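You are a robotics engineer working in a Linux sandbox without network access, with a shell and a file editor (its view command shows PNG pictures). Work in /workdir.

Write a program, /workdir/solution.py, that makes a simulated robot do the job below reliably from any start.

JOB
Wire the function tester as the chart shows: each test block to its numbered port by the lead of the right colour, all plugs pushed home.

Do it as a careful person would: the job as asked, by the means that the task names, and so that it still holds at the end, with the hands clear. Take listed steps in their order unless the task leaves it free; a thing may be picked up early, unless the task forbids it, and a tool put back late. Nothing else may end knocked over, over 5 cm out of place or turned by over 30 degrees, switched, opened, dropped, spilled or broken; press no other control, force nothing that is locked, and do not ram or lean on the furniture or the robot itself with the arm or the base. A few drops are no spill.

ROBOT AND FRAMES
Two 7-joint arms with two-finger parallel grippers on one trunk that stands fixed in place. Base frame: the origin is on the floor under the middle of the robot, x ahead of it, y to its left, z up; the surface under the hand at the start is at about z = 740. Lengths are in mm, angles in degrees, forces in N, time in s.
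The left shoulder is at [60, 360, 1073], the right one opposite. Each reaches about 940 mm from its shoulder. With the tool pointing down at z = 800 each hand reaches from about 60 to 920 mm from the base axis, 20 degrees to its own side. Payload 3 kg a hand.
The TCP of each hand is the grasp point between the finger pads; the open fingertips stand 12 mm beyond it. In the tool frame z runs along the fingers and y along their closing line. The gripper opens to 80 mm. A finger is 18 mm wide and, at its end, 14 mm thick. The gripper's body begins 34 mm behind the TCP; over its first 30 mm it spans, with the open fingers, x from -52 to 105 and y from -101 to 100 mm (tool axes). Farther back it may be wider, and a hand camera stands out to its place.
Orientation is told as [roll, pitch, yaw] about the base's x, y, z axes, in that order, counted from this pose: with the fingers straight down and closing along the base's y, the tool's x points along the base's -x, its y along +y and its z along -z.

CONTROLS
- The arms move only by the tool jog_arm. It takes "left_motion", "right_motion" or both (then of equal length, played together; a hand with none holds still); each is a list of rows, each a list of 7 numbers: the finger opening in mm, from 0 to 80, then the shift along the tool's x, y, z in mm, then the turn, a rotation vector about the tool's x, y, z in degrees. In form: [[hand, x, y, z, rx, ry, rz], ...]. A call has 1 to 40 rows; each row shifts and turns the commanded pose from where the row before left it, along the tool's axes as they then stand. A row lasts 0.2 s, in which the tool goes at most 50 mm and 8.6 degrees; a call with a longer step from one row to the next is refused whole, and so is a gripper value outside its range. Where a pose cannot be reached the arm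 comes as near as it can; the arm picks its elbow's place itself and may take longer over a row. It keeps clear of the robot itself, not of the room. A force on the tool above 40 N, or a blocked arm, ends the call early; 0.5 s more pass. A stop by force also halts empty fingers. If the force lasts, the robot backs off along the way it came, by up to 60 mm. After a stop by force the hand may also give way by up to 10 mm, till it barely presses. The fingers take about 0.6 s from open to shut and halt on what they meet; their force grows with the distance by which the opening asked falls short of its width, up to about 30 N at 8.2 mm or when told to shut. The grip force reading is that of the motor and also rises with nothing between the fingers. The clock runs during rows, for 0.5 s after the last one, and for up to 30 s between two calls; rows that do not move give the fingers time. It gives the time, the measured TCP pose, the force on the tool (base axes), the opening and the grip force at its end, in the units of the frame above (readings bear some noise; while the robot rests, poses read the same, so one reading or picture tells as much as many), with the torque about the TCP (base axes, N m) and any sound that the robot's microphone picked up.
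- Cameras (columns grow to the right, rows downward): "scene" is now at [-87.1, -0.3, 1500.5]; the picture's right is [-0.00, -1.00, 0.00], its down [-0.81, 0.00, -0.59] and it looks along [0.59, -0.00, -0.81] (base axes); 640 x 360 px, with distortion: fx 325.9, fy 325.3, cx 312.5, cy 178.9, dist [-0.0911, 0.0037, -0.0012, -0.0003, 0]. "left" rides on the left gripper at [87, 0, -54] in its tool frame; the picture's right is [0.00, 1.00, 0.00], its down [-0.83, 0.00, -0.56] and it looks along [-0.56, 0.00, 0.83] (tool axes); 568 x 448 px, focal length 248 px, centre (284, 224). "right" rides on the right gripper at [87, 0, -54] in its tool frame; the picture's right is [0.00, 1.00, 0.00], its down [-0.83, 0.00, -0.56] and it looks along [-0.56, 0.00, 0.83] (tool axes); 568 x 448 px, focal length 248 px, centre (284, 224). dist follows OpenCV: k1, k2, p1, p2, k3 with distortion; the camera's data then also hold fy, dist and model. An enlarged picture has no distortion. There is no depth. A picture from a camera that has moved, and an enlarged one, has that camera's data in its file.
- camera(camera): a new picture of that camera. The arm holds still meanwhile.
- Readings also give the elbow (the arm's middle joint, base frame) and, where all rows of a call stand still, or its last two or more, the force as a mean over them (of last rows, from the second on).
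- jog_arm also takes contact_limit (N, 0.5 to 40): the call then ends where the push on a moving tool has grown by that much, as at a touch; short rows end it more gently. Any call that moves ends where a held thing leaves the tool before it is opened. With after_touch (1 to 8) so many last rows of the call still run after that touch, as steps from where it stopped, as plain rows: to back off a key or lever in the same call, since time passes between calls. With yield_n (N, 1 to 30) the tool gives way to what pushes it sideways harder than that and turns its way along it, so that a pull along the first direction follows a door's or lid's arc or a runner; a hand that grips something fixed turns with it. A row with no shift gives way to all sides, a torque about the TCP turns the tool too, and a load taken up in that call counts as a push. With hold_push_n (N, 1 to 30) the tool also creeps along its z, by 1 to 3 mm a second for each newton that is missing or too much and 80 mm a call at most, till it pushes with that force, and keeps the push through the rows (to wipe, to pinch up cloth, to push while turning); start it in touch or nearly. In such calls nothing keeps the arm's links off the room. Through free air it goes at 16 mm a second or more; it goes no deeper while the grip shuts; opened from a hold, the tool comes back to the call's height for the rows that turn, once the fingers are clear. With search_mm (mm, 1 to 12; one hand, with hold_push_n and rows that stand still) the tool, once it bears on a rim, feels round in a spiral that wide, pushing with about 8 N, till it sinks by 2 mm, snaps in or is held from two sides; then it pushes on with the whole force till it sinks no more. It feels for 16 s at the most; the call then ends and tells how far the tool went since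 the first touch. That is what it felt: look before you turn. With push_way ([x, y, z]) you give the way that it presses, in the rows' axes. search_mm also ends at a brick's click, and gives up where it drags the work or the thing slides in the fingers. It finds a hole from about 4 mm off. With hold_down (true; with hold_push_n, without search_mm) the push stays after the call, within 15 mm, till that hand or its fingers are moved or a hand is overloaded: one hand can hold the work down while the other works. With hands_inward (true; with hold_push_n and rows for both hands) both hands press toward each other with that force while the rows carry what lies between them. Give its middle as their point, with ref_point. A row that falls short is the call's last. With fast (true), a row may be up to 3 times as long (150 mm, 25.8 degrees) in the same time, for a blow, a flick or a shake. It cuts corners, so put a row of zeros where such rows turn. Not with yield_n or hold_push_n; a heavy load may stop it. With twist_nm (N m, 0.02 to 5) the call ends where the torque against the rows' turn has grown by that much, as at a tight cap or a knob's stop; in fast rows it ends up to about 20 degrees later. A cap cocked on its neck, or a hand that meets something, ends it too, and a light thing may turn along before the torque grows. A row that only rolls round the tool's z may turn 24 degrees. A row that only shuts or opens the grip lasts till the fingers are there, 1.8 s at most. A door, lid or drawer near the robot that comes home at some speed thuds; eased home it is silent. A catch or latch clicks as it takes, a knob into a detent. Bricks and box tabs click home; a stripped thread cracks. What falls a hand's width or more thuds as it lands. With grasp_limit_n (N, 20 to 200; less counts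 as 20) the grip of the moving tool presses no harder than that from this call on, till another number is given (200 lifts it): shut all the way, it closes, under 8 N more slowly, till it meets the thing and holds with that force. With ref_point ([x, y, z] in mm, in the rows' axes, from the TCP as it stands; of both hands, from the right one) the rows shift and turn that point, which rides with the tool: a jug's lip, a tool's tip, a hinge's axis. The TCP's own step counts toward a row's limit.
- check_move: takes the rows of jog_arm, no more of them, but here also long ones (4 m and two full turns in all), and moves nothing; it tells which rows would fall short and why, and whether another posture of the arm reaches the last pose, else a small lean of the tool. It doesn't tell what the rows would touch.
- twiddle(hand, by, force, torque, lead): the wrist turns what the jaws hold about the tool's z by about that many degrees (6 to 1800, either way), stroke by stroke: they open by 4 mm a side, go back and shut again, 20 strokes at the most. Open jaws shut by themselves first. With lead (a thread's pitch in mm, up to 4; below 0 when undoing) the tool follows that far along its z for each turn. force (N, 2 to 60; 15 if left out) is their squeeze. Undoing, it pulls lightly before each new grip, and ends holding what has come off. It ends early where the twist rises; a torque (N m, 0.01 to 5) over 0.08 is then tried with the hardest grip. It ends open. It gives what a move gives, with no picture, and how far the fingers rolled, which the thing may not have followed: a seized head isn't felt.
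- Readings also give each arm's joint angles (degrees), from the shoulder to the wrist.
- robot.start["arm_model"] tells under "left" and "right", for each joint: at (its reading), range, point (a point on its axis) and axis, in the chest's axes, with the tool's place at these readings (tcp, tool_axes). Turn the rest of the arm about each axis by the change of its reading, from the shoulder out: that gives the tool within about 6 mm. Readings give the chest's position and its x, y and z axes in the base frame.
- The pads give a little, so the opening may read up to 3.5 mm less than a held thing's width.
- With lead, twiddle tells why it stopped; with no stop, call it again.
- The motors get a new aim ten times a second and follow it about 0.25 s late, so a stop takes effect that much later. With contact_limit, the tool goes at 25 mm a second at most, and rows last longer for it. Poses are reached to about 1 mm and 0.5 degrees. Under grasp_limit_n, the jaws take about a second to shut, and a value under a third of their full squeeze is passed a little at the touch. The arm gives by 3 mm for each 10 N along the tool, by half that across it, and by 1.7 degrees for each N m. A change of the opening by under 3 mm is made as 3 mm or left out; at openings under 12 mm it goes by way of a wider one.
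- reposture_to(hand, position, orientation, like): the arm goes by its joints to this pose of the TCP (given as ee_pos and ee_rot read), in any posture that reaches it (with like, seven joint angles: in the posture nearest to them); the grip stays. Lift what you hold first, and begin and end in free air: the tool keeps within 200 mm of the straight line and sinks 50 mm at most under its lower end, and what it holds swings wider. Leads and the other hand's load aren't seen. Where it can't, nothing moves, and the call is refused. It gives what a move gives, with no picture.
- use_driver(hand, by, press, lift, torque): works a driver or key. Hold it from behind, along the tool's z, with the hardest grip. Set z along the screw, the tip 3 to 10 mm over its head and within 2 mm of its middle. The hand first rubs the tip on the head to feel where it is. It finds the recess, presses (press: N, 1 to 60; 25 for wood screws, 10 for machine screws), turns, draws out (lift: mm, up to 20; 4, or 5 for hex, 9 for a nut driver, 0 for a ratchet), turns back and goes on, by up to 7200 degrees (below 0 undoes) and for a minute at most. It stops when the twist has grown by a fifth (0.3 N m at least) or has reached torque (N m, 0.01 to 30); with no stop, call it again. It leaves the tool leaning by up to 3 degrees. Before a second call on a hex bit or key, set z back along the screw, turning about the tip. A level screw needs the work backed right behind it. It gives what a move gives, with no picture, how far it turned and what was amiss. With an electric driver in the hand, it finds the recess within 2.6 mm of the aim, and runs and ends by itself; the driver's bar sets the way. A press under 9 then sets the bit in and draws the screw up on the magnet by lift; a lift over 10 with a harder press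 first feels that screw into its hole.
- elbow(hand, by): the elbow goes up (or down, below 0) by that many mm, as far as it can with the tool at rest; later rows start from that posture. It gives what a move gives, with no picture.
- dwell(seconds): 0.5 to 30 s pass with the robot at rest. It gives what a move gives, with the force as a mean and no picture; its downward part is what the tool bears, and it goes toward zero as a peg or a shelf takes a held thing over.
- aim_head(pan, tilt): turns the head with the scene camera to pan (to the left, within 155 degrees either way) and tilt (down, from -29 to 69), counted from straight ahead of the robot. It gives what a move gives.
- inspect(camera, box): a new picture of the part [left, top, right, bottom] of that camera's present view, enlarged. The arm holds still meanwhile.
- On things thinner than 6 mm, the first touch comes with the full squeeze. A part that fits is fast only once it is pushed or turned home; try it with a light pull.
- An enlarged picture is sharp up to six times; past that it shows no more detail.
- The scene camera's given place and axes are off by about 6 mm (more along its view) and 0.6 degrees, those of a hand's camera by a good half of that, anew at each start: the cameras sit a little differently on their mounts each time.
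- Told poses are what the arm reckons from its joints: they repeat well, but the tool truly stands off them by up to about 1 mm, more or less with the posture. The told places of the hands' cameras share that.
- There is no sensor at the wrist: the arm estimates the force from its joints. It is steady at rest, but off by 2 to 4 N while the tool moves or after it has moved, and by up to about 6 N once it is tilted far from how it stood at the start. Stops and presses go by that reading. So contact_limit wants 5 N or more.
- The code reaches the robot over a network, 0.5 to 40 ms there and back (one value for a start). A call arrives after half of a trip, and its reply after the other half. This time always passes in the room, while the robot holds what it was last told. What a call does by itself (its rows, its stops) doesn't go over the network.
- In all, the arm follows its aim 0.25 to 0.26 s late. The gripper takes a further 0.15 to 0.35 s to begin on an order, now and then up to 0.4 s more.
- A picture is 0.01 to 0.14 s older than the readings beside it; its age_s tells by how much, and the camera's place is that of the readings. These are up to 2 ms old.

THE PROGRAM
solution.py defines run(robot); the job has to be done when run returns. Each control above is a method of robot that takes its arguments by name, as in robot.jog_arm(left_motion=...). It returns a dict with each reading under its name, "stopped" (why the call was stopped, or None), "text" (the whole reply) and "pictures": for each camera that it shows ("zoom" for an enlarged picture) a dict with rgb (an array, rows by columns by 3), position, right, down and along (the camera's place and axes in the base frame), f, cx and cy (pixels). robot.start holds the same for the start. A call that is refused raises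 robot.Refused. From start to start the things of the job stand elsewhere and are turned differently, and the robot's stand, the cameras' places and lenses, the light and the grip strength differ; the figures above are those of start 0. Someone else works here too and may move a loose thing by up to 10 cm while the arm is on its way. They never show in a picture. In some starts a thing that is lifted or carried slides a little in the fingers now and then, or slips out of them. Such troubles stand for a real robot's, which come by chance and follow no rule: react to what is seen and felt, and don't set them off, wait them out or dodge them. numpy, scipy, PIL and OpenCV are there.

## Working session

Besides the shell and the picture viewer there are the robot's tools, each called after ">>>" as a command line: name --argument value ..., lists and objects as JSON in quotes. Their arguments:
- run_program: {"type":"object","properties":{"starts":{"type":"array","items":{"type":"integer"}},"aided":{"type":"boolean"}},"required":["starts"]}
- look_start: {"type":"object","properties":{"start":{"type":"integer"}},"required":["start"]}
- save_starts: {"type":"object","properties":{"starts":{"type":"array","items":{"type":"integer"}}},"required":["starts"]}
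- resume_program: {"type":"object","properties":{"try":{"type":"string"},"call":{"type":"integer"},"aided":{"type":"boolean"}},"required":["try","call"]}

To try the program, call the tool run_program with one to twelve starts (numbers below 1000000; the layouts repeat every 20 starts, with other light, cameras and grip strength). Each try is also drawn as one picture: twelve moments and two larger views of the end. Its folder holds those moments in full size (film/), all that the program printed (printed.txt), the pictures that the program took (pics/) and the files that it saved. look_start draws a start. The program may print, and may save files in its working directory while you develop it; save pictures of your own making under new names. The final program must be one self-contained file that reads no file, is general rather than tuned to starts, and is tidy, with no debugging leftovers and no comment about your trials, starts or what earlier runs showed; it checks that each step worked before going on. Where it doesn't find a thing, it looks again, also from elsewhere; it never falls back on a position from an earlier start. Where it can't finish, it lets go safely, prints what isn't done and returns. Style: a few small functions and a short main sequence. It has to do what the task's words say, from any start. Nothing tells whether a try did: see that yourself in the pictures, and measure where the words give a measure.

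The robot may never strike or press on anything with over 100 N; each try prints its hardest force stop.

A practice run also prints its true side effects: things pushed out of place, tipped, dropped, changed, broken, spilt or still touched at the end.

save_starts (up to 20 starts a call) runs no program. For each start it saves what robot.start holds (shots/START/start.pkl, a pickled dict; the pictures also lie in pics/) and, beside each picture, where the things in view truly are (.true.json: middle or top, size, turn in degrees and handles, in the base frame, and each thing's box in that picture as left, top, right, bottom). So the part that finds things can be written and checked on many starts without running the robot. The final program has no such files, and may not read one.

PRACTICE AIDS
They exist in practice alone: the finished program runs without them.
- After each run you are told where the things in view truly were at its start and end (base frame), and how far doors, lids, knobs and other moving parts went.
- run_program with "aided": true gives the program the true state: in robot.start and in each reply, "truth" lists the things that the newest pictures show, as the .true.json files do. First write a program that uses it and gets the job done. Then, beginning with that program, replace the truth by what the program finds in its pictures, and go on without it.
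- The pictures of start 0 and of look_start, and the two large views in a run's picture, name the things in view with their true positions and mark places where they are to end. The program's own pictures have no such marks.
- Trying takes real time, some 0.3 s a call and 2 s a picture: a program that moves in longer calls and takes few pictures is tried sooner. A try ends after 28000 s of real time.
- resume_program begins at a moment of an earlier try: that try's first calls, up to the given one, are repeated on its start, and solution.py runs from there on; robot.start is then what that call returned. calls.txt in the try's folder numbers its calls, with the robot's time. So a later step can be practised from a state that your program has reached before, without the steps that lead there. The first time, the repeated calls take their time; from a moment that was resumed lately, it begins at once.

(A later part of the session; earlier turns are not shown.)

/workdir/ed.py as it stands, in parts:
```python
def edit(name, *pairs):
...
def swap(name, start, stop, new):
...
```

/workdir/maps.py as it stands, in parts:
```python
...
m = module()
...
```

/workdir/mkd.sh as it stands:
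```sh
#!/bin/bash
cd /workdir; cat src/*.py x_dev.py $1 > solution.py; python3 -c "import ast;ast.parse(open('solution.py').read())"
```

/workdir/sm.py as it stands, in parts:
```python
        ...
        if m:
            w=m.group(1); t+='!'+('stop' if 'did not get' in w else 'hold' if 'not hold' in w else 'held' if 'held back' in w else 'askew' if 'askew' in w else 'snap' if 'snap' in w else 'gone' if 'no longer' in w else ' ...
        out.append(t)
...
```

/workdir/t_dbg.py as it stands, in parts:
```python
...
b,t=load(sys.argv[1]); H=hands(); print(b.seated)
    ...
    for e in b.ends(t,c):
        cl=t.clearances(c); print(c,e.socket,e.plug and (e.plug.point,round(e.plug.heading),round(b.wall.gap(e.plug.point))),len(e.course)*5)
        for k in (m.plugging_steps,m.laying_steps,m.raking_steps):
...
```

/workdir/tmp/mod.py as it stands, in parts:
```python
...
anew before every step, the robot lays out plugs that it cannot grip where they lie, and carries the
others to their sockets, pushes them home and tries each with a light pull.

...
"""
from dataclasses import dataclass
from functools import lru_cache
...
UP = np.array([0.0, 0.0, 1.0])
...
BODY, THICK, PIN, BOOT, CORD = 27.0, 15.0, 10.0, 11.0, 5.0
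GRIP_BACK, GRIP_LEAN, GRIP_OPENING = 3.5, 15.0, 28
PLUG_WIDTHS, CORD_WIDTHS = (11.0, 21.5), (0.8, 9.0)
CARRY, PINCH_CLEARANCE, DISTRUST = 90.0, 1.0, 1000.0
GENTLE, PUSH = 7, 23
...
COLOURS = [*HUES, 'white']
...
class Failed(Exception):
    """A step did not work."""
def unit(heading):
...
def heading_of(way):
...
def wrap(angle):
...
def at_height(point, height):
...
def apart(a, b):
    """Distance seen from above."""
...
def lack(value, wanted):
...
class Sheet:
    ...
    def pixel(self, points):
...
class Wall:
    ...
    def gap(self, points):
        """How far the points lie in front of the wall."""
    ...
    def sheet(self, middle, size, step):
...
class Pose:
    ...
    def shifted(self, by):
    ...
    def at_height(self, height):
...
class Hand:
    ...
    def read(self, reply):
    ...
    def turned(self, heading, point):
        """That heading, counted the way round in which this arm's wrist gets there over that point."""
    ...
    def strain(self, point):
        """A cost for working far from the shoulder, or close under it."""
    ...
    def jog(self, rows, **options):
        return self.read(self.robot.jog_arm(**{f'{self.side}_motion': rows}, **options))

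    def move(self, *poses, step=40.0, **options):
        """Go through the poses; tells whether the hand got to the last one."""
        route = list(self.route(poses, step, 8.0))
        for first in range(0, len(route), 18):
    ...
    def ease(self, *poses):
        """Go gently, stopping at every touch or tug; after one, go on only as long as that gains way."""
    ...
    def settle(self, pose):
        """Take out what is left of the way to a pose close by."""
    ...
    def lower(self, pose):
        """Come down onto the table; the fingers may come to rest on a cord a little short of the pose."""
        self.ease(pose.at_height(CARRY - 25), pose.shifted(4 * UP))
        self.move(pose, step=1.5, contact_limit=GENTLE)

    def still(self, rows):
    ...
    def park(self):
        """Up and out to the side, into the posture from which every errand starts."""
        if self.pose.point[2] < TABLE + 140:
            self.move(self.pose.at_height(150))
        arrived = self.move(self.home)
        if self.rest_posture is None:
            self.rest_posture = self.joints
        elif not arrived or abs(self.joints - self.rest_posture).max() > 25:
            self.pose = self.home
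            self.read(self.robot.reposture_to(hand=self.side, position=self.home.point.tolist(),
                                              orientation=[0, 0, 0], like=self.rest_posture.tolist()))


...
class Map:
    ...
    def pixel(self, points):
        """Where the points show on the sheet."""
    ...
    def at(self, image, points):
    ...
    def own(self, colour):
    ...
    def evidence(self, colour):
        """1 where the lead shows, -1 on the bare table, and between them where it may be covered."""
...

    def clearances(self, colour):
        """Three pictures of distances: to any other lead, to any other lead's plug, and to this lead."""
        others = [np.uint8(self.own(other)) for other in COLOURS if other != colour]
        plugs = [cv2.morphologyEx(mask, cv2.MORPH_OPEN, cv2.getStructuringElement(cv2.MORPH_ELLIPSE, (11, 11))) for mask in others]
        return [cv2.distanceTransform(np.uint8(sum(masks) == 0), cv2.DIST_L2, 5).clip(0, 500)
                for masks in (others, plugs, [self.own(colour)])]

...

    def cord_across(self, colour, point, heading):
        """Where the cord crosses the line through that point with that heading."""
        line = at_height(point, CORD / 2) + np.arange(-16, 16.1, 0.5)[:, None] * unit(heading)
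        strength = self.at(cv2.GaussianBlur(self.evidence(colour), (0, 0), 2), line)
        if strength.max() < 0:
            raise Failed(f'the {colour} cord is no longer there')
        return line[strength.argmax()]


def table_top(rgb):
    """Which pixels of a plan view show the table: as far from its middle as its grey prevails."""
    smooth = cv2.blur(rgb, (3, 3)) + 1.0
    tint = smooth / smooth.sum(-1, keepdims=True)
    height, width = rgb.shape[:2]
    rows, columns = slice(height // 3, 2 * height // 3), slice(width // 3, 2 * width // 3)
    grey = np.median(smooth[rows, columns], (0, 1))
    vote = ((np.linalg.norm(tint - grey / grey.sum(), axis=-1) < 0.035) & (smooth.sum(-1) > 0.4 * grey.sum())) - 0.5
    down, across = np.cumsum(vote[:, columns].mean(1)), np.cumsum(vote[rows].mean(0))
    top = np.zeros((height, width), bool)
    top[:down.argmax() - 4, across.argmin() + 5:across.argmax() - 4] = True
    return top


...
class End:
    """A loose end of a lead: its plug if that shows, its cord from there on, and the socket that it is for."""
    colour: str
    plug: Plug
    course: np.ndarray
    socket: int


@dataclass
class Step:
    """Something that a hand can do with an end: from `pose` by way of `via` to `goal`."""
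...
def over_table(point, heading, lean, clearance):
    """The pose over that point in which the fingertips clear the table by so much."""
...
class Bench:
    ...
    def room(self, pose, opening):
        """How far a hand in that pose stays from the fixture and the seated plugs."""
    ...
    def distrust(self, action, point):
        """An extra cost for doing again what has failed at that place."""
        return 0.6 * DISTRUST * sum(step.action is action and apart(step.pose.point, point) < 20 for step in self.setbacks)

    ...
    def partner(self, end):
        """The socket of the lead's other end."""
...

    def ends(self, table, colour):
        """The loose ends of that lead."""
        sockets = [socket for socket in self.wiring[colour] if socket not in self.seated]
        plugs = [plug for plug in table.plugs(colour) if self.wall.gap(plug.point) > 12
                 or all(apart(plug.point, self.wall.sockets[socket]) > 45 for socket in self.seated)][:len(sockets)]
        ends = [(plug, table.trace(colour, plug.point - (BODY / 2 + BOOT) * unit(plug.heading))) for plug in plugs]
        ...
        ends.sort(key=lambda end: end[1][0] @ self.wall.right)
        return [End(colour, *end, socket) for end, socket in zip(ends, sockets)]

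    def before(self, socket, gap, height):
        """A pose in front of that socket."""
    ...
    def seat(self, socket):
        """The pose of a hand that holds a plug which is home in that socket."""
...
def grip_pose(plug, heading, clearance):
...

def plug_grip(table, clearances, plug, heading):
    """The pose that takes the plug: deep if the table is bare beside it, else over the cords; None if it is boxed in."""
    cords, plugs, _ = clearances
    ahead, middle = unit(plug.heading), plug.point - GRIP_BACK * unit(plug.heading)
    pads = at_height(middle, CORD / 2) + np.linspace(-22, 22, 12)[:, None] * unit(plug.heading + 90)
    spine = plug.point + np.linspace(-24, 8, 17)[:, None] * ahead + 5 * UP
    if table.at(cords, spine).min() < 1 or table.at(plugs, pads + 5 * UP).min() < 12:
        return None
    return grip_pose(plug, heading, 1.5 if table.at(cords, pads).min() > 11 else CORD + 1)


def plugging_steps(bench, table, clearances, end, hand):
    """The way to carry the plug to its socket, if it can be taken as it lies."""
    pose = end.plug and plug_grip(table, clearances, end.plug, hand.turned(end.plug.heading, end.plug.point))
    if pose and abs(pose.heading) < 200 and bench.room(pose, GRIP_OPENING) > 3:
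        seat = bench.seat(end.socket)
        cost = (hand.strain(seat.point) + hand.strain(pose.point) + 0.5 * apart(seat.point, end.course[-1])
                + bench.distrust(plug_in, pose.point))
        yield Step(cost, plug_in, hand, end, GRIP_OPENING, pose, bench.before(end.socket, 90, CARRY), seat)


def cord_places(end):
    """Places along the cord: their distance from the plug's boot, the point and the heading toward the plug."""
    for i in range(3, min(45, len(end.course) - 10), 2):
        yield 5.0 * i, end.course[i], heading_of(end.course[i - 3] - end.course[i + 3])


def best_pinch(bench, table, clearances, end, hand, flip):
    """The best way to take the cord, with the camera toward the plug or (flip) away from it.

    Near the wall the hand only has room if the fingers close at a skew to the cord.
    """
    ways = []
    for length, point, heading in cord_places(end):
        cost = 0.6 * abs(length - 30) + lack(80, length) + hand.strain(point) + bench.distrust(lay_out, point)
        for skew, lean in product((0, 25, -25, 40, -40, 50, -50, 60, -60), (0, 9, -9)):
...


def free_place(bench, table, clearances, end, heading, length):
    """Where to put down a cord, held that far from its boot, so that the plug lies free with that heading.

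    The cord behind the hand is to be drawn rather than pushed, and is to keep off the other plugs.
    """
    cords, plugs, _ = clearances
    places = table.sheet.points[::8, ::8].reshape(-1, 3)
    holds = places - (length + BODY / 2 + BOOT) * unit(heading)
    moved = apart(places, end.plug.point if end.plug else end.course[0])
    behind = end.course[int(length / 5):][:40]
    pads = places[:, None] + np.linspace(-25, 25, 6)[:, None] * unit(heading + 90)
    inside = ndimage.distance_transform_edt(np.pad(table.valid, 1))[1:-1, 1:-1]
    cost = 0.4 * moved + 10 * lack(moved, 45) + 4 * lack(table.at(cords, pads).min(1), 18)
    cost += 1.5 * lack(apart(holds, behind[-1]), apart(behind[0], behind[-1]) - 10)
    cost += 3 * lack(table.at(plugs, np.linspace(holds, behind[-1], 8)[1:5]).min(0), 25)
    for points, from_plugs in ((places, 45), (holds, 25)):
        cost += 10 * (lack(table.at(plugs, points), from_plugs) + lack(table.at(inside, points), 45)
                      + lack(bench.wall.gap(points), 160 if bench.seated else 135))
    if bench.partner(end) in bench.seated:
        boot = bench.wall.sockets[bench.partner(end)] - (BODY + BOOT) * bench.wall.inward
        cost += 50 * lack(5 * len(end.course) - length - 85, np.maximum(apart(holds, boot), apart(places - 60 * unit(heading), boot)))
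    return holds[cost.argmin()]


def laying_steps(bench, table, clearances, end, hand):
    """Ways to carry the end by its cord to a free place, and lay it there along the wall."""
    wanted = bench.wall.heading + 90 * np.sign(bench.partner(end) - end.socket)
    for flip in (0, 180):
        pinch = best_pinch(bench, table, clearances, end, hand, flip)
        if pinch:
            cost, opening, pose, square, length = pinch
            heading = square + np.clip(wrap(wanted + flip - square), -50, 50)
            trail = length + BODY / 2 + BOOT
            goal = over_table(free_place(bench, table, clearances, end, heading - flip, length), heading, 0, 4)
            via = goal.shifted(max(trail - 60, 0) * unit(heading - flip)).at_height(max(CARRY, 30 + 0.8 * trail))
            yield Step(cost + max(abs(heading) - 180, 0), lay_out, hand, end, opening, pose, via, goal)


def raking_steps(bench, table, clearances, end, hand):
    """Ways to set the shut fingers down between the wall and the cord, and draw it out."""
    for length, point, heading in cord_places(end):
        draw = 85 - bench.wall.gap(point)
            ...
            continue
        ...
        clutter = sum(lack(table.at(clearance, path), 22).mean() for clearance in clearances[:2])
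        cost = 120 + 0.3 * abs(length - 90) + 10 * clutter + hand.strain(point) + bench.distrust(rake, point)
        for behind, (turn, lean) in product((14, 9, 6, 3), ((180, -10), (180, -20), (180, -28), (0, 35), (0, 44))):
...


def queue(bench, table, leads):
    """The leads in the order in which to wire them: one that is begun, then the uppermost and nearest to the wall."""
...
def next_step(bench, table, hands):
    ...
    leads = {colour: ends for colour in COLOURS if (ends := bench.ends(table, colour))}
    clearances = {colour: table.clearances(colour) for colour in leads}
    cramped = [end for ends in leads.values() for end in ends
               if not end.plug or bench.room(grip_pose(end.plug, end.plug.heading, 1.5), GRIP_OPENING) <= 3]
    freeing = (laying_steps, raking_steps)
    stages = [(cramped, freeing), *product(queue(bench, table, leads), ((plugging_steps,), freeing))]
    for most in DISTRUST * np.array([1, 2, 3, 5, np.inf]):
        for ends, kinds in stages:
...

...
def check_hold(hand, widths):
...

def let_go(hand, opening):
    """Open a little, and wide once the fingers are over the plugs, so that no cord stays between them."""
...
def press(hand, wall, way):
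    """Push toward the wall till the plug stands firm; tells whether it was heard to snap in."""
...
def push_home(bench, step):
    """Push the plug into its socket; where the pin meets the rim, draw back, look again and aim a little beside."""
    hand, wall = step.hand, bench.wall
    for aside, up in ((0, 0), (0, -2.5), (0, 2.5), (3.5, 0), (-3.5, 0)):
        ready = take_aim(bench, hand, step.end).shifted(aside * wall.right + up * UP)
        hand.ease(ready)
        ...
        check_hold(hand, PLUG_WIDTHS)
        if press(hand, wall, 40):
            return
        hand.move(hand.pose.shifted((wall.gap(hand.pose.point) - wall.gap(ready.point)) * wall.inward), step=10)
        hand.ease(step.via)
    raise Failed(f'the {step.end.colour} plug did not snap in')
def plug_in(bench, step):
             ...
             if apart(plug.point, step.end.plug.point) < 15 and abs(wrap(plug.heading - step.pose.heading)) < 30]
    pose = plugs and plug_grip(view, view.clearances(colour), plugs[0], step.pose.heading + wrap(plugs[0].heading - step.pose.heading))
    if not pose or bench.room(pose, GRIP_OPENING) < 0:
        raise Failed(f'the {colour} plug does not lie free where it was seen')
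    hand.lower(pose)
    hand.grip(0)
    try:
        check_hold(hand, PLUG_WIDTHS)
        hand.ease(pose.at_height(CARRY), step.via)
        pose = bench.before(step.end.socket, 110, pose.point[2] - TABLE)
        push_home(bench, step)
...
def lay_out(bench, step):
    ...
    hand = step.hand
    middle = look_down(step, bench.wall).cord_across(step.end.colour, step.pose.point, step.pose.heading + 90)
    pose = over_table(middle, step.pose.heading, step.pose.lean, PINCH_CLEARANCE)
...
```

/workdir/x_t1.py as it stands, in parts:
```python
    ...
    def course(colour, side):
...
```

```bash
cd /workdir && cp -r src tmp/src_v3 && cat ed.py && cat > e1.py <<'E'
from ed import edit, swap
edit('10_head',
 ("others to their sockets, pushes them home and tries each with a light pull.",
  "others to their sockets, looks how each sits in the fingers and pushes it home. Last, it pushes all again."),
 ("from dataclasses", "from contextlib import suppress\nfrom dataclasses"),
 ("GRIP_BACK, GRIP_LEAN, GRIP_OPENING = 3.5, 15.0, 28", "GRIP_BACK, GRIP_LEAN, GRIP_OPENING, NARROW_OPENING = 3.5, 15.0, 28, 18"),
 ("CARRY, PINCH_CLEARANCE, DISTRUST = 90.0, 1.0, 1000.0", "CARRY, PINCH_CLEARANCE, LONGEST_LIFT, DISTRUST = 90.0, 1.0, 160.0, 1000.0"))
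edit('40_hand',
 ("""        return self.read(self.robot.jog_arm(**{f'{self.side}_motion': rows}, **options))
""", """        try:
            return self.read(self.robot.jog_arm(**{f'{self.side}_motion': rows}, **options))
        except self.robot.Refused as reason:
            raise Failed(f'a move of the {self.side} hand was refused') from reason
"""),
 ('''        """Come down onto the table; the fingers may come to rest on a cord a little short of the pose."""
        self.ease(pose.at_height(CARRY - 25), pose.shifted(4 * UP))
        self.move(pose, step=1.5, contact_limit=GENTLE)
''', '''        """Come down to the table; tells whether the fingers got there, or came to rest on something."""
        self.ease(pose.at_height(CARRY - 25), pose.shifted(13 * UP))
        self.settle(pose.shifted(13 * UP))
        self.move(pose, step=1.5, contact_limit=GENTLE)
        return self.pose.point[2] - pose.point[2] < 2
'''),
 ("""            self.pose = self.home
            self.read(self.robot.reposture_to(hand=self.side, position=self.home.point.tolist(),
                                              orientation=[0, 0, 0], like=self.rest_posture.tolist()))
""", """            with suppress(self.robot.Refused):
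                reply = self.robot.reposture_to(hand=self.side, position=self.home.point.tolist(),
                                                orientation=[0, 0, 0], like=self.rest_posture.tolist())
                self.pose = self.home
                self.read(reply)
"""))
swap('60_map', "    def cord_across(", "\n\ndef table_top", '''    def cord_near(self, colour, point, heading, eye):
        """Where the cord is that showed at that point from `eye`: off to that heading or, if raised, nearer the eye."""
        aside, up = (grid.ravel() for grid in np.meshgrid(np.arange(-16, 16.1, 0.5), np.arange(0, 31, 2)))
        point = at_height(point, CORD / 2)
        places = point + np.outer(aside, unit(heading)) + np.outer(up, (eye - point) / (eye - point)[2])
        strength = self.at(cv2.GaussianBlur(self.evidence(colour), (0, 0), 2), places) - 0.008 * abs(aside) - 0.005 * up
        if strength.max() < -0.2:
            raise Failed(f'the {colour} cord is no longer there')
        return places[strength.argmax()]
''')
edit('70_plan',
 ("""    course: np.ndarray
    socket: int
""", """    course: np.ndarray
    socket: int
    eye: np.ndarray
"""),
 ("End(colour, *end, socket)", "End(colour, *end, socket, table.eye)"),
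 ("apart(step.pose.point, point) < 20", "apart(step.pose.point, point) < 35"),
 ("""    def ends(self, table""", '''    def drags(self, end):
        """Whether plugging this end in first would drag the other plug along, in among the other cords."""
        return self.partner(end) not in self.seated and apart(self.wall.sockets[end.socket], end.course[-1]) > 5 * len(end.course) + 5

    def ends(self, table'''))
swap('70_plan', "def plug_grip(", "\n\ndef best_pinch", '''def plug_grip(table, clearances, plug, heading):
    """The opening and the pose that take the plug, or None if it is boxed in.

    Where cords lie beside it, the fingers stay on top of them and open so little that none gets in between.
    """
    cords, plugs, _ = clearances
    ahead, middle = unit(plug.heading), plug.point - GRIP_BACK * unit(plug.heading)
    pads = at_height(middle, CORD / 2) + np.linspace(-22, 22, 15)[:, None] * unit(plug.heading + 90)
    spine = plug.point + np.linspace(-20, 8, 15)[:, None] * ahead + 5 * UP
    if table.at(cords, pads).min() > 11 and table.at(cords, spine).min() > 1:
        return GRIP_OPENING, grip_pose(plug, heading, 1.5)
    if table.at(plugs, pads[2:-2] + 5 * UP).min() > 12 and table.at(cords, spine).min() > 1:
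        return NARROW_OPENING, grip_pose(plug, heading, CORD + 1)


def plugging_steps(bench, table, clearances, end, hand):
    """The way to carry the plug to its socket, if it can be taken as it lies."""
    grip = end.plug and plug_grip(table, clearances, end.plug, hand.turned(end.plug.heading, end.plug.point))
    if grip and abs(grip[1].heading) < 200 and bench.room(grip[1], GRIP_OPENING) > 3:
        (opening, pose), seat = grip, bench.seat(end.socket)
        cost = (hand.strain(seat.point) + hand.strain(pose.point) + 0.5 * apart(seat.point, end.course[-1])
                + bench.distrust(plug_in, pose.point))
        yield Step(cost, plug_in, hand, end, opening, pose, bench.before(end.socket, 90, CARRY), seat)


def cord_places(end):
    """Places along the cord: their distance from the plug's middle, the point and the heading toward the plug."""
    for i in range(3, len(end.course) - 10, 2):
        yield BODY / 2 + BOOT + 5 * i, end.course[i], heading_of(end.course[i - 3] - end.course[i + 3])
''')
edit('70_plan',
 ("cost = 0.6 * abs(length - 30) + lack(80, length)", "cost = 0.6 * abs(length - 55) + np.clip(length - 105, 0, 120)"),
 ("abs(length - 90) + 10 * clutter", "abs(length - 115) + 10 * clutter"))
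swap('70_plan', "def free_place(", "\n\ndef raking_steps", '''def free_place(bench, table, clearances, end, heading, length):
    """Where to put down a cord, held that far from its plug, so that the plug lies free; and the plug's heading there.

    A short end is laid with the heading asked for; a long one trails, and so points back to where it came from.
    The cord behind the hand is to be drawn rather than pushed, and is to keep off the other plugs.
    """
    cords, plugs, _ = clearances
    places = table.sheet.points[::8, ::8].reshape(-1, 3)
    back = at_height(end.plug.point if end.plug else end.course[0], CORD / 2) - places
    moved = np.linalg.norm(back, axis=1) + 1e-6
    ways = back / moved[:, None] if length > LONGEST_LIFT else np.tile(unit(heading), (len(places), 1))
    holds = places - length * ways
    behind = end.course[int((length - BODY / 2 - BOOT) / 5):]
    pads = places + np.linspace(-25, 25, 6)[:, None, None] * np.cross(UP, ways)
    inside = ndimage.distance_transform_edt(np.pad(table.valid, 1))[1:-1, 1:-1]
    cost = 0.4 * moved + 10 * lack(moved, 45) + 8 * lack(table.at(cords, pads).min(0), 18) + 3 * lack(table.at(cords, holds), 15)
    cost += 1.5 * lack(apart(holds, behind[:40][-1]), apart(behind[0], behind[:40][-1]) - 10)
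    cost += 3 * lack(table.at(plugs, np.linspace(holds, behind[:40][-1], 8)[1:5]).min(0), 25)
    for points, from_plugs in ((places, 45), (holds, 25)):
        cost += 10 * (lack(table.at(plugs, points), from_plugs) + lack(table.at(inside, points), 45)
                      + lack(bench.wall.gap(points), 160 if bench.seated else 135))
    if bench.partner(end) in bench.seated:
        boot = bench.wall.sockets[bench.partner(end)] - (BODY + BOOT) * bench.wall.inward
        farthest = np.maximum(apart(holds, boot), apart(places - 60 * ways, boot) * (length <= LONGEST_LIFT))
        cost += 50 * lack(5 * len(behind) - 85, farthest)
    return holds[cost.argmin()], heading_of(ways[cost.argmin()])


def laying_steps(bench, table, clearances, end, hand):
    """Ways to take the end by its cord and lay it in a free place, along the wall if it can be lifted."""
    wanted = bench.wall.heading + 90 * np.sign(bench.partner(end) - end.socket)
    for flip in (0, 180):
        pinch = best_pinch(bench, table, clearances, end, hand, flip)
        if pinch:
            cost, opening, pose, square, length = pinch
            turn = np.clip(wrap(wanted + flip - square), -50, 50)
            hold, heading = free_place(bench, table, clearances, end, square + turn - flip, length)
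            goal = over_table(hold, square + np.clip(wrap(heading + flip - square), -50, 50), 0, 4)
            lifted = length * (length <= LONGEST_LIFT)
            via = goal.shifted(max(lifted - 60, 0) * unit(heading)).at_height(max(CARRY, 30 + 0.8 * lifted))
            yield Step(cost + lack(180, abs(goal.heading)), lay_out, hand, end, opening, pose, via, goal)
''')
edit('70_plan',
 ("""    stages = [(cramped, freeing), *product(queue(bench, table, leads), ((plugging_steps,), freeing))]
""", """    order = queue(bench, table, leads)
    order = [[end for end in ends if not bench.drags(end)] for ends in order] + order
    stages = [(cramped, freeing), *product(order, ((plugging_steps,), freeing))]
"""))
edit('80_steps',
 ("def let_go(", '''def take(hand, pose, widths):
    """Come down round the thing and shut the fingers on it."""
    if not hand.lower(pose):
        raise Failed(f'the {hand.side} hand came to rest on something')
    hand.grip(0)
    check_hold(hand, widths)


def let_go('''),
 ("""    pose = plugs and plug_grip(view""", """    grip = plugs and plug_grip(view"""),
 ("""    if not pose or bench.room(pose, GRIP_OPENING) < 0:""", """    if not grip or bench.room(grip[1], GRIP_OPENING) < 0:"""),
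 ("""    hand.lower(pose)
    hand.grip(0)
    try:
        check_hold(hand, PLUG_WIDTHS)
        hand.ease(pose.at_height(CARRY), step.via)
        pose =""", """    hand.opening, pose = grip
    try:
        take(hand, pose, PLUG_WIDTHS)
        hand.ease(pose.at_height(CARRY), step.via)
        pose ="""),
 (""".cord_across(step.end.colour, step.pose.point, step.pose.heading + 90)""", """.cord_near(step.end.colour, step.pose.point, step.pose.heading + 90, step.end.eye)"""),
 ("""    hand.lower(pose)
    hand.grip(0)
    try:
        check_hold(hand, CORD_WIDTHS)
""", """    try:
        take(hand, pose, CORD_WIDTHS)
"""),
 ("""        if press(hand, wall, 40):
            return
""", """        if press(hand, wall, 40):
            wall.sockets += 0.5 * np.clip((hand.pose.point - wall.sockets[step.end.socket]) @ wall.right, -2, 2) * wall.right
            return
"""),
 ('''"""Push the plug into its socket; where the pin meets the rim, draw back, look again and aim a little beside."""''',
  '''"""Push the plug into its socket; where the pin meets the rim, draw back, look again and aim a little beside.

    The socket draws the hand onto its axis, which puts the measured row of sockets right.
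    """'''),
 ("((0, 0), (0, -2.5), (0, 2.5), (3.5, 0), (-3.5, 0))", "((0, 0), (0, 0), (2.5, -1.5), (-2.5, 1.5), (-2.5, -2), (2.5, 2))"))
E
python3 e1.py && ./mkd.sh && python3 t_first.py; python3 t_dbg.py runs/018_start216/m22.pkl; python3 t_dbg.py runs/018_start219/m11.pkl | head -30
```

```text
def edit(name, *pairs):
    p=f'/workdir/src/{name}.py' if name[0].isdigit() else f'/workdir/{name}'; s=open(p).read()
    for a,b in pairs:
        assert s.count(a)==1,(name,a,s.count(a))
        s=s.replace(a,b)
    open(p,'w').write(s)
def swap(name, start, stop, new):
    p=f'/workdir/src/{name}.py'; s=open(p).read(); a=s.index(start); b=s.index(stop,a+1) if stop else len(s)
    open(p,'w').write(s[:a]+new+s[b:])
0 lay_out red 4 right 73 43 [ 455. -191.  753.] -137 0 gap 72 [ 371. -214.  756.] -90 1.8
1 lay_out red 0 left 110 59 [445. 338. 754.] 148 -9 gap 70 [327. 297. 756.] 90 2.8
2 lay_out red 4 right 67 59 [ 442. -308.  753.] -142 0 gap 92 [ 346. -300.  756.] -90 1.2
3 lay_out yellow 2 left 74 59 [426.  91. 753.] 145 0 gap 79 [277. 103. 756.] 90 1.4
4 lay_out yellow 3 right 72 33 [ 481. -136.  753.] -128 0 gap 88 [ 366. -267.  756.] -90 2.3
5 lay_out red 0 left 77 43 [578. 192. 753.] 140 0 gap 88 [501. 316. 756.] 90 2.4
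6 lay_out red 0 left 77 59 [533. 322. 753.] 141 0 gap 86 [479. 402. 756.] 90 2.2
7 lay_out red 4 right 74 24 [ 501. -252.  753.] -118 0 gap 104 [ 392. -317.  756.] -91 1.2
8 lay_out red 4 right 79 14 [ 448. -240.  753.] -87 0 gap 114 [ 397. -355.  756.] -91 1.6
9 lay_out red 0 left 57 33 [433. 220. 753.] 133 0 gap 94 [339. 289. 756.] 90 2.6
10 lay_out yellow 2 left 72 59 [487. 245. 753.] 149 0 gap 84 [408. 285. 756.] 89 1.1
11 lay_out blue 6 right 52 14 [ 416. -109.  753.] -74 0 gap 108 [ 384. -120.  756.] -90 1.7
12 lay_out green 5 left 79 24 [486. 191. 753.] 51 0 gap 84 [333. 223. 756.] 91 1.9
13 lay_out green 8 right 59 14 [ 473. -219.  753.] -72 0 gap 109 [ 338. -195.  756.] -90 2.6
14 lay_out red 4 right 81 59 [ 528. -138.  753.] -141 0 gap 84 [ 392. -238.  756.] -90 2.8
15 lay_out red 4 right 59 24 [ 423. -156.  753.] -118 0 gap 92 [ 375. -177.  756.] -89 1.5
16 lay_out white 9 right 66 43 [ 493. -328.  753.] -140 0 gap 88 [ 441. -340.  756.] -90 3.0
17 lay_out yellow 2 left 95 59 [604. 136. 754.] 151 -9 gap 66 [425. 165. 756.] 91 2.3
18 rake yellow 3 right 203 0 [ 541. -163.  754.] -180 -10 gap 19 [ 475. -164.  754.] -180 2.5
19 lay_out red 0 left 83 59 [508. 215. 754.] 150 -9 gap 66 [435. 285. 756.] 90 2.2
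{0, 1, 2, 3, 4, 5, 6, 8, 9}
white 7 (array([437.,  41., 748.]), 101, 135) 430
    lay_out left 400 59 [ 495. -243.  754.] 46 [ 447. -360.  756.] 91
    lay_out left 491 59 [ 495. -243.  754.] 226 [ 447. -360.  756.] 271
    lay_out right 448 59 [ 507. -291.  754.] -196 [ 505. -357.  756.] -260
    lay_out right 371 59 [ 495. -243.  754.] -134 [ 447. -360.  756.] -89
    rake left 268 0 [ 516. -272.  754.] 180 [ 487. -272.  754.] 180
    rake left 272 0 [ 518. -282.  754.] 180 [ 487. -282.  754.] 180
    rake right 236 0 [ 516. -272.  754.] -180 [ 487. -272.  754.] -180
    rake right 239 0 [ 518. -282.  754.] -180 [ 487. -282.  754.] -180
{8, 2, 3}
red 0 (array([332., 372., 748.]), 99, 240) 550
    plug_in left 483 28 [333. 368. 755.] 99 [555. 404. 788.] 0
    lay_out left 132 14 [337. 294. 753.] 78 [336. 340. 756.] 90
    lay_out left 143 59 [342. 324. 753.] -32 [336. 370. 756.] -90
    lay_out right 90 14 [337. 294. 753.] 78 [336. 340. 756.] 90
    lay_out right 90 14 [337. 294. 753.] -102 [336. 340. 756.] -90
red 4 (array([ 361., -168.,  748.]), -116, 211) 550
    plug_in right 308 28 [ 363. -165.  755.] -116 [555.  64. 788.] 0
    lay_out left 66 14 [ 378. -112.  753.] -72 [ 360. -225.  756.] -90
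    lay_out left 66 14 [ 378. -112.  753.] 108 [ 360. -225.  756.] 90
    lay_out right 49 14 [ 378. -112.  753.] -72 [ 360. -225.  756.] -90
    lay_out right 164 24 [ 378. -112.  753.] -227 [ 360. -225.  756.] -270
green 5 (array([415., 133., 748.]), 91, 157) 460
    lay_out left 270 14 [412. -86. 753.] 90 [ 401. -304.  756.] 88
    lay_out left 279 24 [412. -86. 753.] -65 [ 401. -304.  756.] -92
    lay_out right 373 14 [ 432. -140.  753.] -228 [ 421. -204.  756.] -269
    lay_out right 258 14 [412. -86. 753.] -90 [ 401. -304.  756.] -92
blue 1 (array([374., 321., 748.]), 82, 198) 550
    plug_in left 435 18 [373. 317. 760.] 82 [555. 309. 788.] 0
    plug_in right 457 18 [373. 317. 760.] 82 [555. 309. 788.] 0
    lay_out left 86 14 [368. 262. 753.] 79 [392. 304. 756.] 90
    lay_out left 109 59 [368. 262. 753.] -41 [392. 304. 756.] -90
    lay_out right 76 14 [368. 262. 753.] 79 [392. 304. 756.] 90
    lay_out right 76 14 [368. 262. 753.] -101 [392. 304. 756.] -90
blue 6 (array([ 313., -226.,  748.]), -96, 259) 555
    plug_in right 371 28 [ 313. -223.  755.] -96 [555. -26. 788.] 0
    lay_out left 167 33 [ 320. -176.  753.] 226 [ 336. -227.  756.] 270
    lay_out left 65 14 [ 322. -157.  753.] 87 [ 336. -231.  756.] 90
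    lay_out right 77 14 [ 323. -127.  753.] -99 [ 336. -201.  756.] -90
```

```bash
cd /workdir && cat > e2.py <<'E'
from ed import edit, swap
edit('60_map',
 ('''    def clearances(self, colour):
        """Three pictures of distances: to any other lead, to any other lead's plug, and to this lead."""
        others = [np.uint8(self.own(other)) for other in COLOURS if other != colour]
        plugs = [cv2.morphologyEx(mask, cv2.MORPH_OPEN, cv2.getStructuringElement(cv2.MORPH_ELLIPSE, (11, 11))) for mask in others]
''', '''    def clearances(self, colour, courses=()):
        """Three pictures of distances: to any other lead, also where it runs hidden; to their plugs; and to this lead."""
        others = [np.uint8(self.own(other)) for other in COLOURS if other != colour]
        plugs = [cv2.morphologyEx(mask, cv2.MORPH_OPEN, cv2.getStructuringElement(cv2.MORPH_ELLIPSE, (11, 11))) for mask in others]
        cv2.polylines(others[0], [np.int32(self.pixel(course)) for course in courses], False, 1)
'''))
edit('70_plan',
 ("""    clearances = {colour: table.clearances(colour) for colour in leads}
""", """    clearances = {colour: table.clearances(colour, [leads[other][0].course for other in leads if other != colour])
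                  for colour in leads}
"""))
edit('t_dbg.py',("cl=t.clearances(c);","cl=t.clearances(c,[x[0].course for o in m.COLOURS if o!=c and (x:=b.ends(t,o))]);"))
edit('sm.py',("'free' if","'rest' if 'came to rest' in w else 'free' if"))
E
python3 e2.py && ./mkd.sh && python3 t_dbg.py runs/018_start219/m11.pkl | grep -A5 ^green;  python3 t_dbg.py runs/018_start219/m09.pkl | grep -A7 ^green; python3 t_dbg.py runs/018_start211/m15.pkl | grep -A7 ^yellow; python3 t_dbg.py runs/018_start211/m16.pkl | grep -A7 ^yellow
```

```text
green 5 (array([415., 133., 748.]), 91, 157) 460
    lay_out left 304 14 [ 432. -140.  753.] 132 [ 421. -204.  756.] 91
    lay_out left 304 14 [ 432. -140.  753.] -48 [ 421. -204.  756.] -89
    lay_out right 373 14 [ 432. -140.  753.] -228 [ 421. -204.  756.] -269
    lay_out right 284 14 [ 432. -140.  753.] -48 [ 421. -204.  756.] -89
blue 1 (array([374., 321., 748.]), 82, 198) 550
green 5 (array([444., 114., 748.]), 93, 128) 435
    lay_out left 59 14 [450.  73. 753.] 87 [408. 380. 756.] 90
    lay_out left 73 43 [449.  63. 753.] -44 [408. 386. 756.] -90
    lay_out right 171 43 [449.  63. 753.] -224 [408. 386. 756.] -270
    lay_out right 65 14 [448.  44. 753.] -91 [408. 398. 756.] -90
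green 8 (array([ 459., -317.,  748.]), -86, 113) 430
    plug_in left 323 28 [ 458. -313.  755.] -86 [ 555. -196.  788.] 0
    plug_in right 262 28 [ 458. -313.  755.] -86 [ 555. -196.  788.] 0
    lay_out left 79 14 [ 458. -258.  753.] -82 [ 368. -249.  756.] -90
    lay_out left 79 14 [ 458. -258.  753.] 98 [ 368. -249.  756.] 90
    lay_out right 46 14 [ 459. -268.  753.] -86 [ 368. -251.  756.] -90
    lay_out right 70 59 [ 459. -268.  753.] 34 [ 368. -251.  756.] 90
blue 1 (array([374., 321., 748.]), 82, 198) 550
yellow 2 (array([268., 258., 748.]), 45, 254) 45
    plug_in left 322 28 [265. 256. 755.] 45 [504. 316. 788.] 0
    plug_in right 260 28 [265. 256. 755.] 45 [504. 316. 788.] 0
yellow 3 (array([367.,  -0., 748.]), -86, 154) 165
    plug_in right 263 18 [367.   3. 760.] -86 [504. 211. 788.] 0
    lay_out left 75 14 [333.  59. 753.] -16 [301.  34. 756.] -66
    lay_out left 75 14 [333.  59. 753.] 164 [301.  34. 756.] 114
    lay_out right 84 14 [333.  59. 753.] -16 [301.  34. 756.] -66
    lay_out right 150 14 [333.  59. 753.] -196 [301.  34. 756.] -246
blue 1 (array([305., 357., 748.]), 98, 216) 550
    plug_in left 502 28 [306. 353. 755.] 98 [504. 411. 788.] 0
yellow 3 (array([354.,  17., 748.]), -127, 167) 415
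    plug_in right 192 18 [356.  20. 760.] -127 [504. 211. 788.] 0
    lay_out left 334 33 [415. 216. 753.] 208 [365. 307. 756.] 268
    lay_out left 246 33 [415. 216. 753.] 28 [365. 307. 756.] 88
    lay_out right 275 33 [415. 216. 753.] -152 [365. 307. 756.] -92
    lay_out right 275 33 [415. 216. 753.] 28 [365. 307. 756.] 88
    rake left 235 0 [465. 296. 755.] 180 [436. 296. 755.] 180
    rake right 272 0 [465. 296. 755.] -180 [436. 296. 755.] -180
```

```bash
cd /workdir && cat > e3.py <<'E'
from ed import edit, swap
edit('70_plan',
 ("""lack(bench.wall.gap(points), 160 if bench.seated else 135))
""", """lack(bench.wall.gap(points), bench.least_gap(points)))
"""),
 ("""    def distrust(self""", '''    def least_gap(self, points):
        """How far from the wall things are to be laid, for the hand to have room beside them."""
        aside = abs((points[:, None] - self.wall.sockets[list(self.seated)]) @ self.wall.right)
        return 135 + 25 * (aside < 55).any(1)

    def distrust(self'''),
 ("""    cost += 1.5 * lack(apart(holds, behind[:40][-1]), apart(behind[0], behind[:40][-1]) - 10)
    cost += 3 * lack(table.at(plugs, np.linspace(holds, behind[:40][-1], 8)[1:5]).min(0), 25)
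""", """    cost += 1.5 * lack(apart(holds, tail), apart(behind[0], tail) - 10) + lack(5 * len(behind), apart(holds, behind[-1]))
    cost += 3 * lack(table.at(plugs, np.linspace(holds, tail, 8)[1:5]).min(0), 25)
"""),
 ("""    pads = places + np""", """    tail = behind[:40][-1]
    pads = places + np"""),
 ("The cord behind the hand is to be drawn rather than pushed, and is to keep off the other plugs.",
  "The cord behind the hand is neither to be pushed nor to drag its other plug far, and is to keep off other plugs."))
E
python3 e3.py && ./mkd.sh && python3 t_dbg.py runs/018_start219/m09.pkl | grep -A4 "^green 5"; python3 t_first.py
```

```text
green 5 (array([444., 114., 748.]), 93, 128) 435
    lay_out left 59 14 [450.  73. 753.] 87 [376.  76. 756.] 90
    lay_out left 73 43 [449.  63. 753.] -44 [376.  66. 756.] -90
    lay_out right 171 43 [449.  63. 753.] -224 [376.  66. 756.] -270
    lay_out right 65 14 [448.  44. 753.] -91 [376.  46. 756.] -90
0 lay_out red 4 right 73 43 [ 455. -191.  753.] -137 0 gap 72 [ 363. -190.  756.] -90 1.7
1 lay_out red 0 left 110 59 [445. 338. 754.] 148 -9 gap 70 [327. 297. 756.] 90 2.8
2 lay_out red 4 right 67 59 [ 442. -308.  753.] -142 0 gap 92 [ 346. -300.  756.] -90 1.1
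3 lay_out yellow 2 left 74 59 [426.  91. 753.] 145 0 gap 79 [270.  15. 756.] 90 1.3
4 lay_out yellow 3 right 72 33 [ 481. -136.  753.] -128 0 gap 88 [331. 156. 756.] -90 2.1
5 lay_out red 0 left 77 43 [578. 192. 753.] 140 0 gap 88 [ 528. -180.  756.] 90 2.2
6 lay_out red 0 left 77 59 [533. 322. 753.] 141 0 gap 86 [479. 346. 756.] 90 2.0
7 lay_out red 4 right 74 24 [ 501. -252.  753.] -118 0 gap 104 [ 392. -317.  756.] -91 1.1
8 lay_out red 4 right 79 14 [ 448. -240.  753.] -87 0 gap 114 [ 414. -227.  756.] -91 1.4
9 lay_out red 0 left 57 33 [433. 220. 753.] 133 0 gap 94 [339. 281. 756.] 90 2.4
10 lay_out yellow 2 left 72 59 [487. 245. 753.] 149 0 gap 84 [407. 213. 756.] 89 1.1
11 lay_out blue 6 right 52 14 [ 416. -109.  753.] -74 0 gap 108 [ 384. -120.  756.] -90 1.6
12 lay_out green 5 left 79 24 [486. 191. 753.] 51 0 gap 84 [333. 223. 756.] 91 1.7
13 lay_out green 8 right 59 14 [ 473. -219.  753.] -72 0 gap 109 [ 338. -195.  756.] -90 2.4
14 lay_out red 4 right 81 59 [ 528. -138.  753.] -141 0 gap 84 [472. 234. 756.] -90 2.6
15 lay_out red 4 right 59 24 [ 423. -156.  753.] -118 0 gap 92 [ 374. -129.  756.] -89 1.4
16 lay_out white 9 right 66 43 [ 493. -328.  753.] -140 0 gap 88 [ 441. -308.  756.] -90 2.7
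17 lay_out yellow 2 left 95 59 [604. 136. 754.] 151 -9 gap 66 [427.  69. 756.] 91 2.1
18 rake yellow 3 right 203 0 [ 541. -163.  754.] -180 -10 gap 19 [ 475. -164.  754.] -180 2.2
19 lay_out red 0 left 83 59 [508. 215. 754.] 150 -9 gap 66 [434. 237. 756.] 90 2.0
```

```bash
cd /workdir && cat > e3.py <<'E'
from ed import edit, swap
edit('70_plan',
 ("""    cost += 1.5 * lack(apart(holds, tail), apart(behind[0], tail) - 10) + lack(5 * len(behind), apart(holds, behind[-1]))
""", """    cost += 1.5 * lack(apart(holds, tail), apart(behind[0], tail) - 10) + lack(5 * len(behind) + 80, apart(holds, behind[-1]))
    cost += 3 * lack((holds - tail) @ unit(heading_of(behind[0] - tail)), apart(behind[0], tail) / 2)
"""))
E
python3 e3.py && ./mkd.sh && python3 t_dbg.py runs/018_start219/m09.pkl | grep -A4 "^green 5"; python3 t_first.py
```

```text
green 5 (array([444., 114., 748.]), 93, 128) 435
    lay_out left 59 14 [450.  73. 753.] 87 [376.  76. 756.] 90
    lay_out left 73 43 [449.  63. 753.] -44 [376.  66. 756.] -90
    lay_out right 171 43 [449.  63. 753.] -224 [376.  66. 756.] -270
    lay_out right 65 14 [448.  44. 753.] -91 [376.  46. 756.] -90
0 lay_out red 4 right 73 43 [ 455. -191.  753.] -137 0 gap 72 [ 371. -214.  756.] -90 1.6
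1 lay_out red 0 left 110 59 [445. 338. 754.] 148 -9 gap 70 [327. 297. 756.] 90 2.5
2 lay_out red 4 right 67 59 [ 442. -308.  753.] -142 0 gap 92 [ 346. -300.  756.] -90 1.1
3 lay_out yellow 2 left 74 59 [426.  91. 753.] 145 0 gap 79 [277. 103. 756.] 90 1.2
4 lay_out yellow 3 right 72 33 [ 481. -136.  753.] -128 0 gap 88 [ 365. -243.  756.] -90 2.1
5 lay_out red 0 left 77 43 [578. 192. 753.] 140 0 gap 88 [509. 292. 756.] 90 2.1
6 lay_out red 0 left 77 59 [533. 322. 753.] 141 0 gap 86 [479. 402. 756.] 90 2.0
7 lay_out red 4 right 74 24 [ 501. -252.  753.] -118 0 gap 104 [ 392. -317.  756.] -91 1.1
8 lay_out red 4 right 79 14 [ 448. -240.  753.] -87 0 gap 114 [ 349. -338.  756.] -91 1.4
9 lay_out red 0 left 57 33 [433. 220. 753.] 133 0 gap 94 [339. 289. 756.] 90 2.4
10 lay_out yellow 2 left 72 59 [487. 245. 753.] 149 0 gap 84 [408. 285. 756.] 89 1.1
11 lay_out blue 6 right 52 14 [ 416. -109.  753.] -74 0 gap 108 [ 384. -120.  756.] -90 1.6
12 lay_out green 5 left 79 24 [486. 191. 753.] 51 0 gap 84 [333. 223. 756.] 91 1.7
13 lay_out green 8 right 59 14 [ 473. -219.  753.] -72 0 gap 109 [ 338. -195.  756.] -90 2.4
14 lay_out red 4 right 81 59 [ 528. -138.  753.] -141 0 gap 84 [ 384. -222.  756.] -90 2.7
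15 lay_out red 4 right 59 24 [ 423. -156.  753.] -118 0 gap 92 [ 375. -177.  756.] -89 1.5
16 lay_out white 9 right 66 43 [ 493. -328.  753.] -140 0 gap 88 [ 441. -340.  756.] -90 2.9
17 lay_out yellow 2 left 95 59 [604. 136. 754.] 151 -9 gap 66 [425. 165. 756.] 91 2.2
18 rake yellow 3 right 203 0 [ 541. -163.  754.] -180 -10 gap 19 [ 475. -164.  754.] -180 2.4
19 lay_out red 0 left 83 59 [508. 215. 754.] 150 -9 gap 66 [435. 285. 756.] 90 2.2
```

```bash
cd /workdir && python3 - <<'E'
from ed import edit
edit('80_steps',("""    if hand.width > 1 and apart(hand.pose.point, pose.point) > 5:
        hand.move(hand.pose.at_height(CARRY), pose.at_height(CARRY), contact_limit=GENTLE)
    if hand.width > 1:
        hand.move(""","""    if hand.opening == 0 and hand.width > 1:
        if apart(hand.pose.point, pose.point) > 5:
            hand.move(hand.pose.at_height(CARRY), pose.at_height(CARRY), contact_limit=GENTLE)
        hand.move("""))
E
./mkd.sh; python3 -c "import solution"; rm -f log.txt
```

```text
(no output)
```

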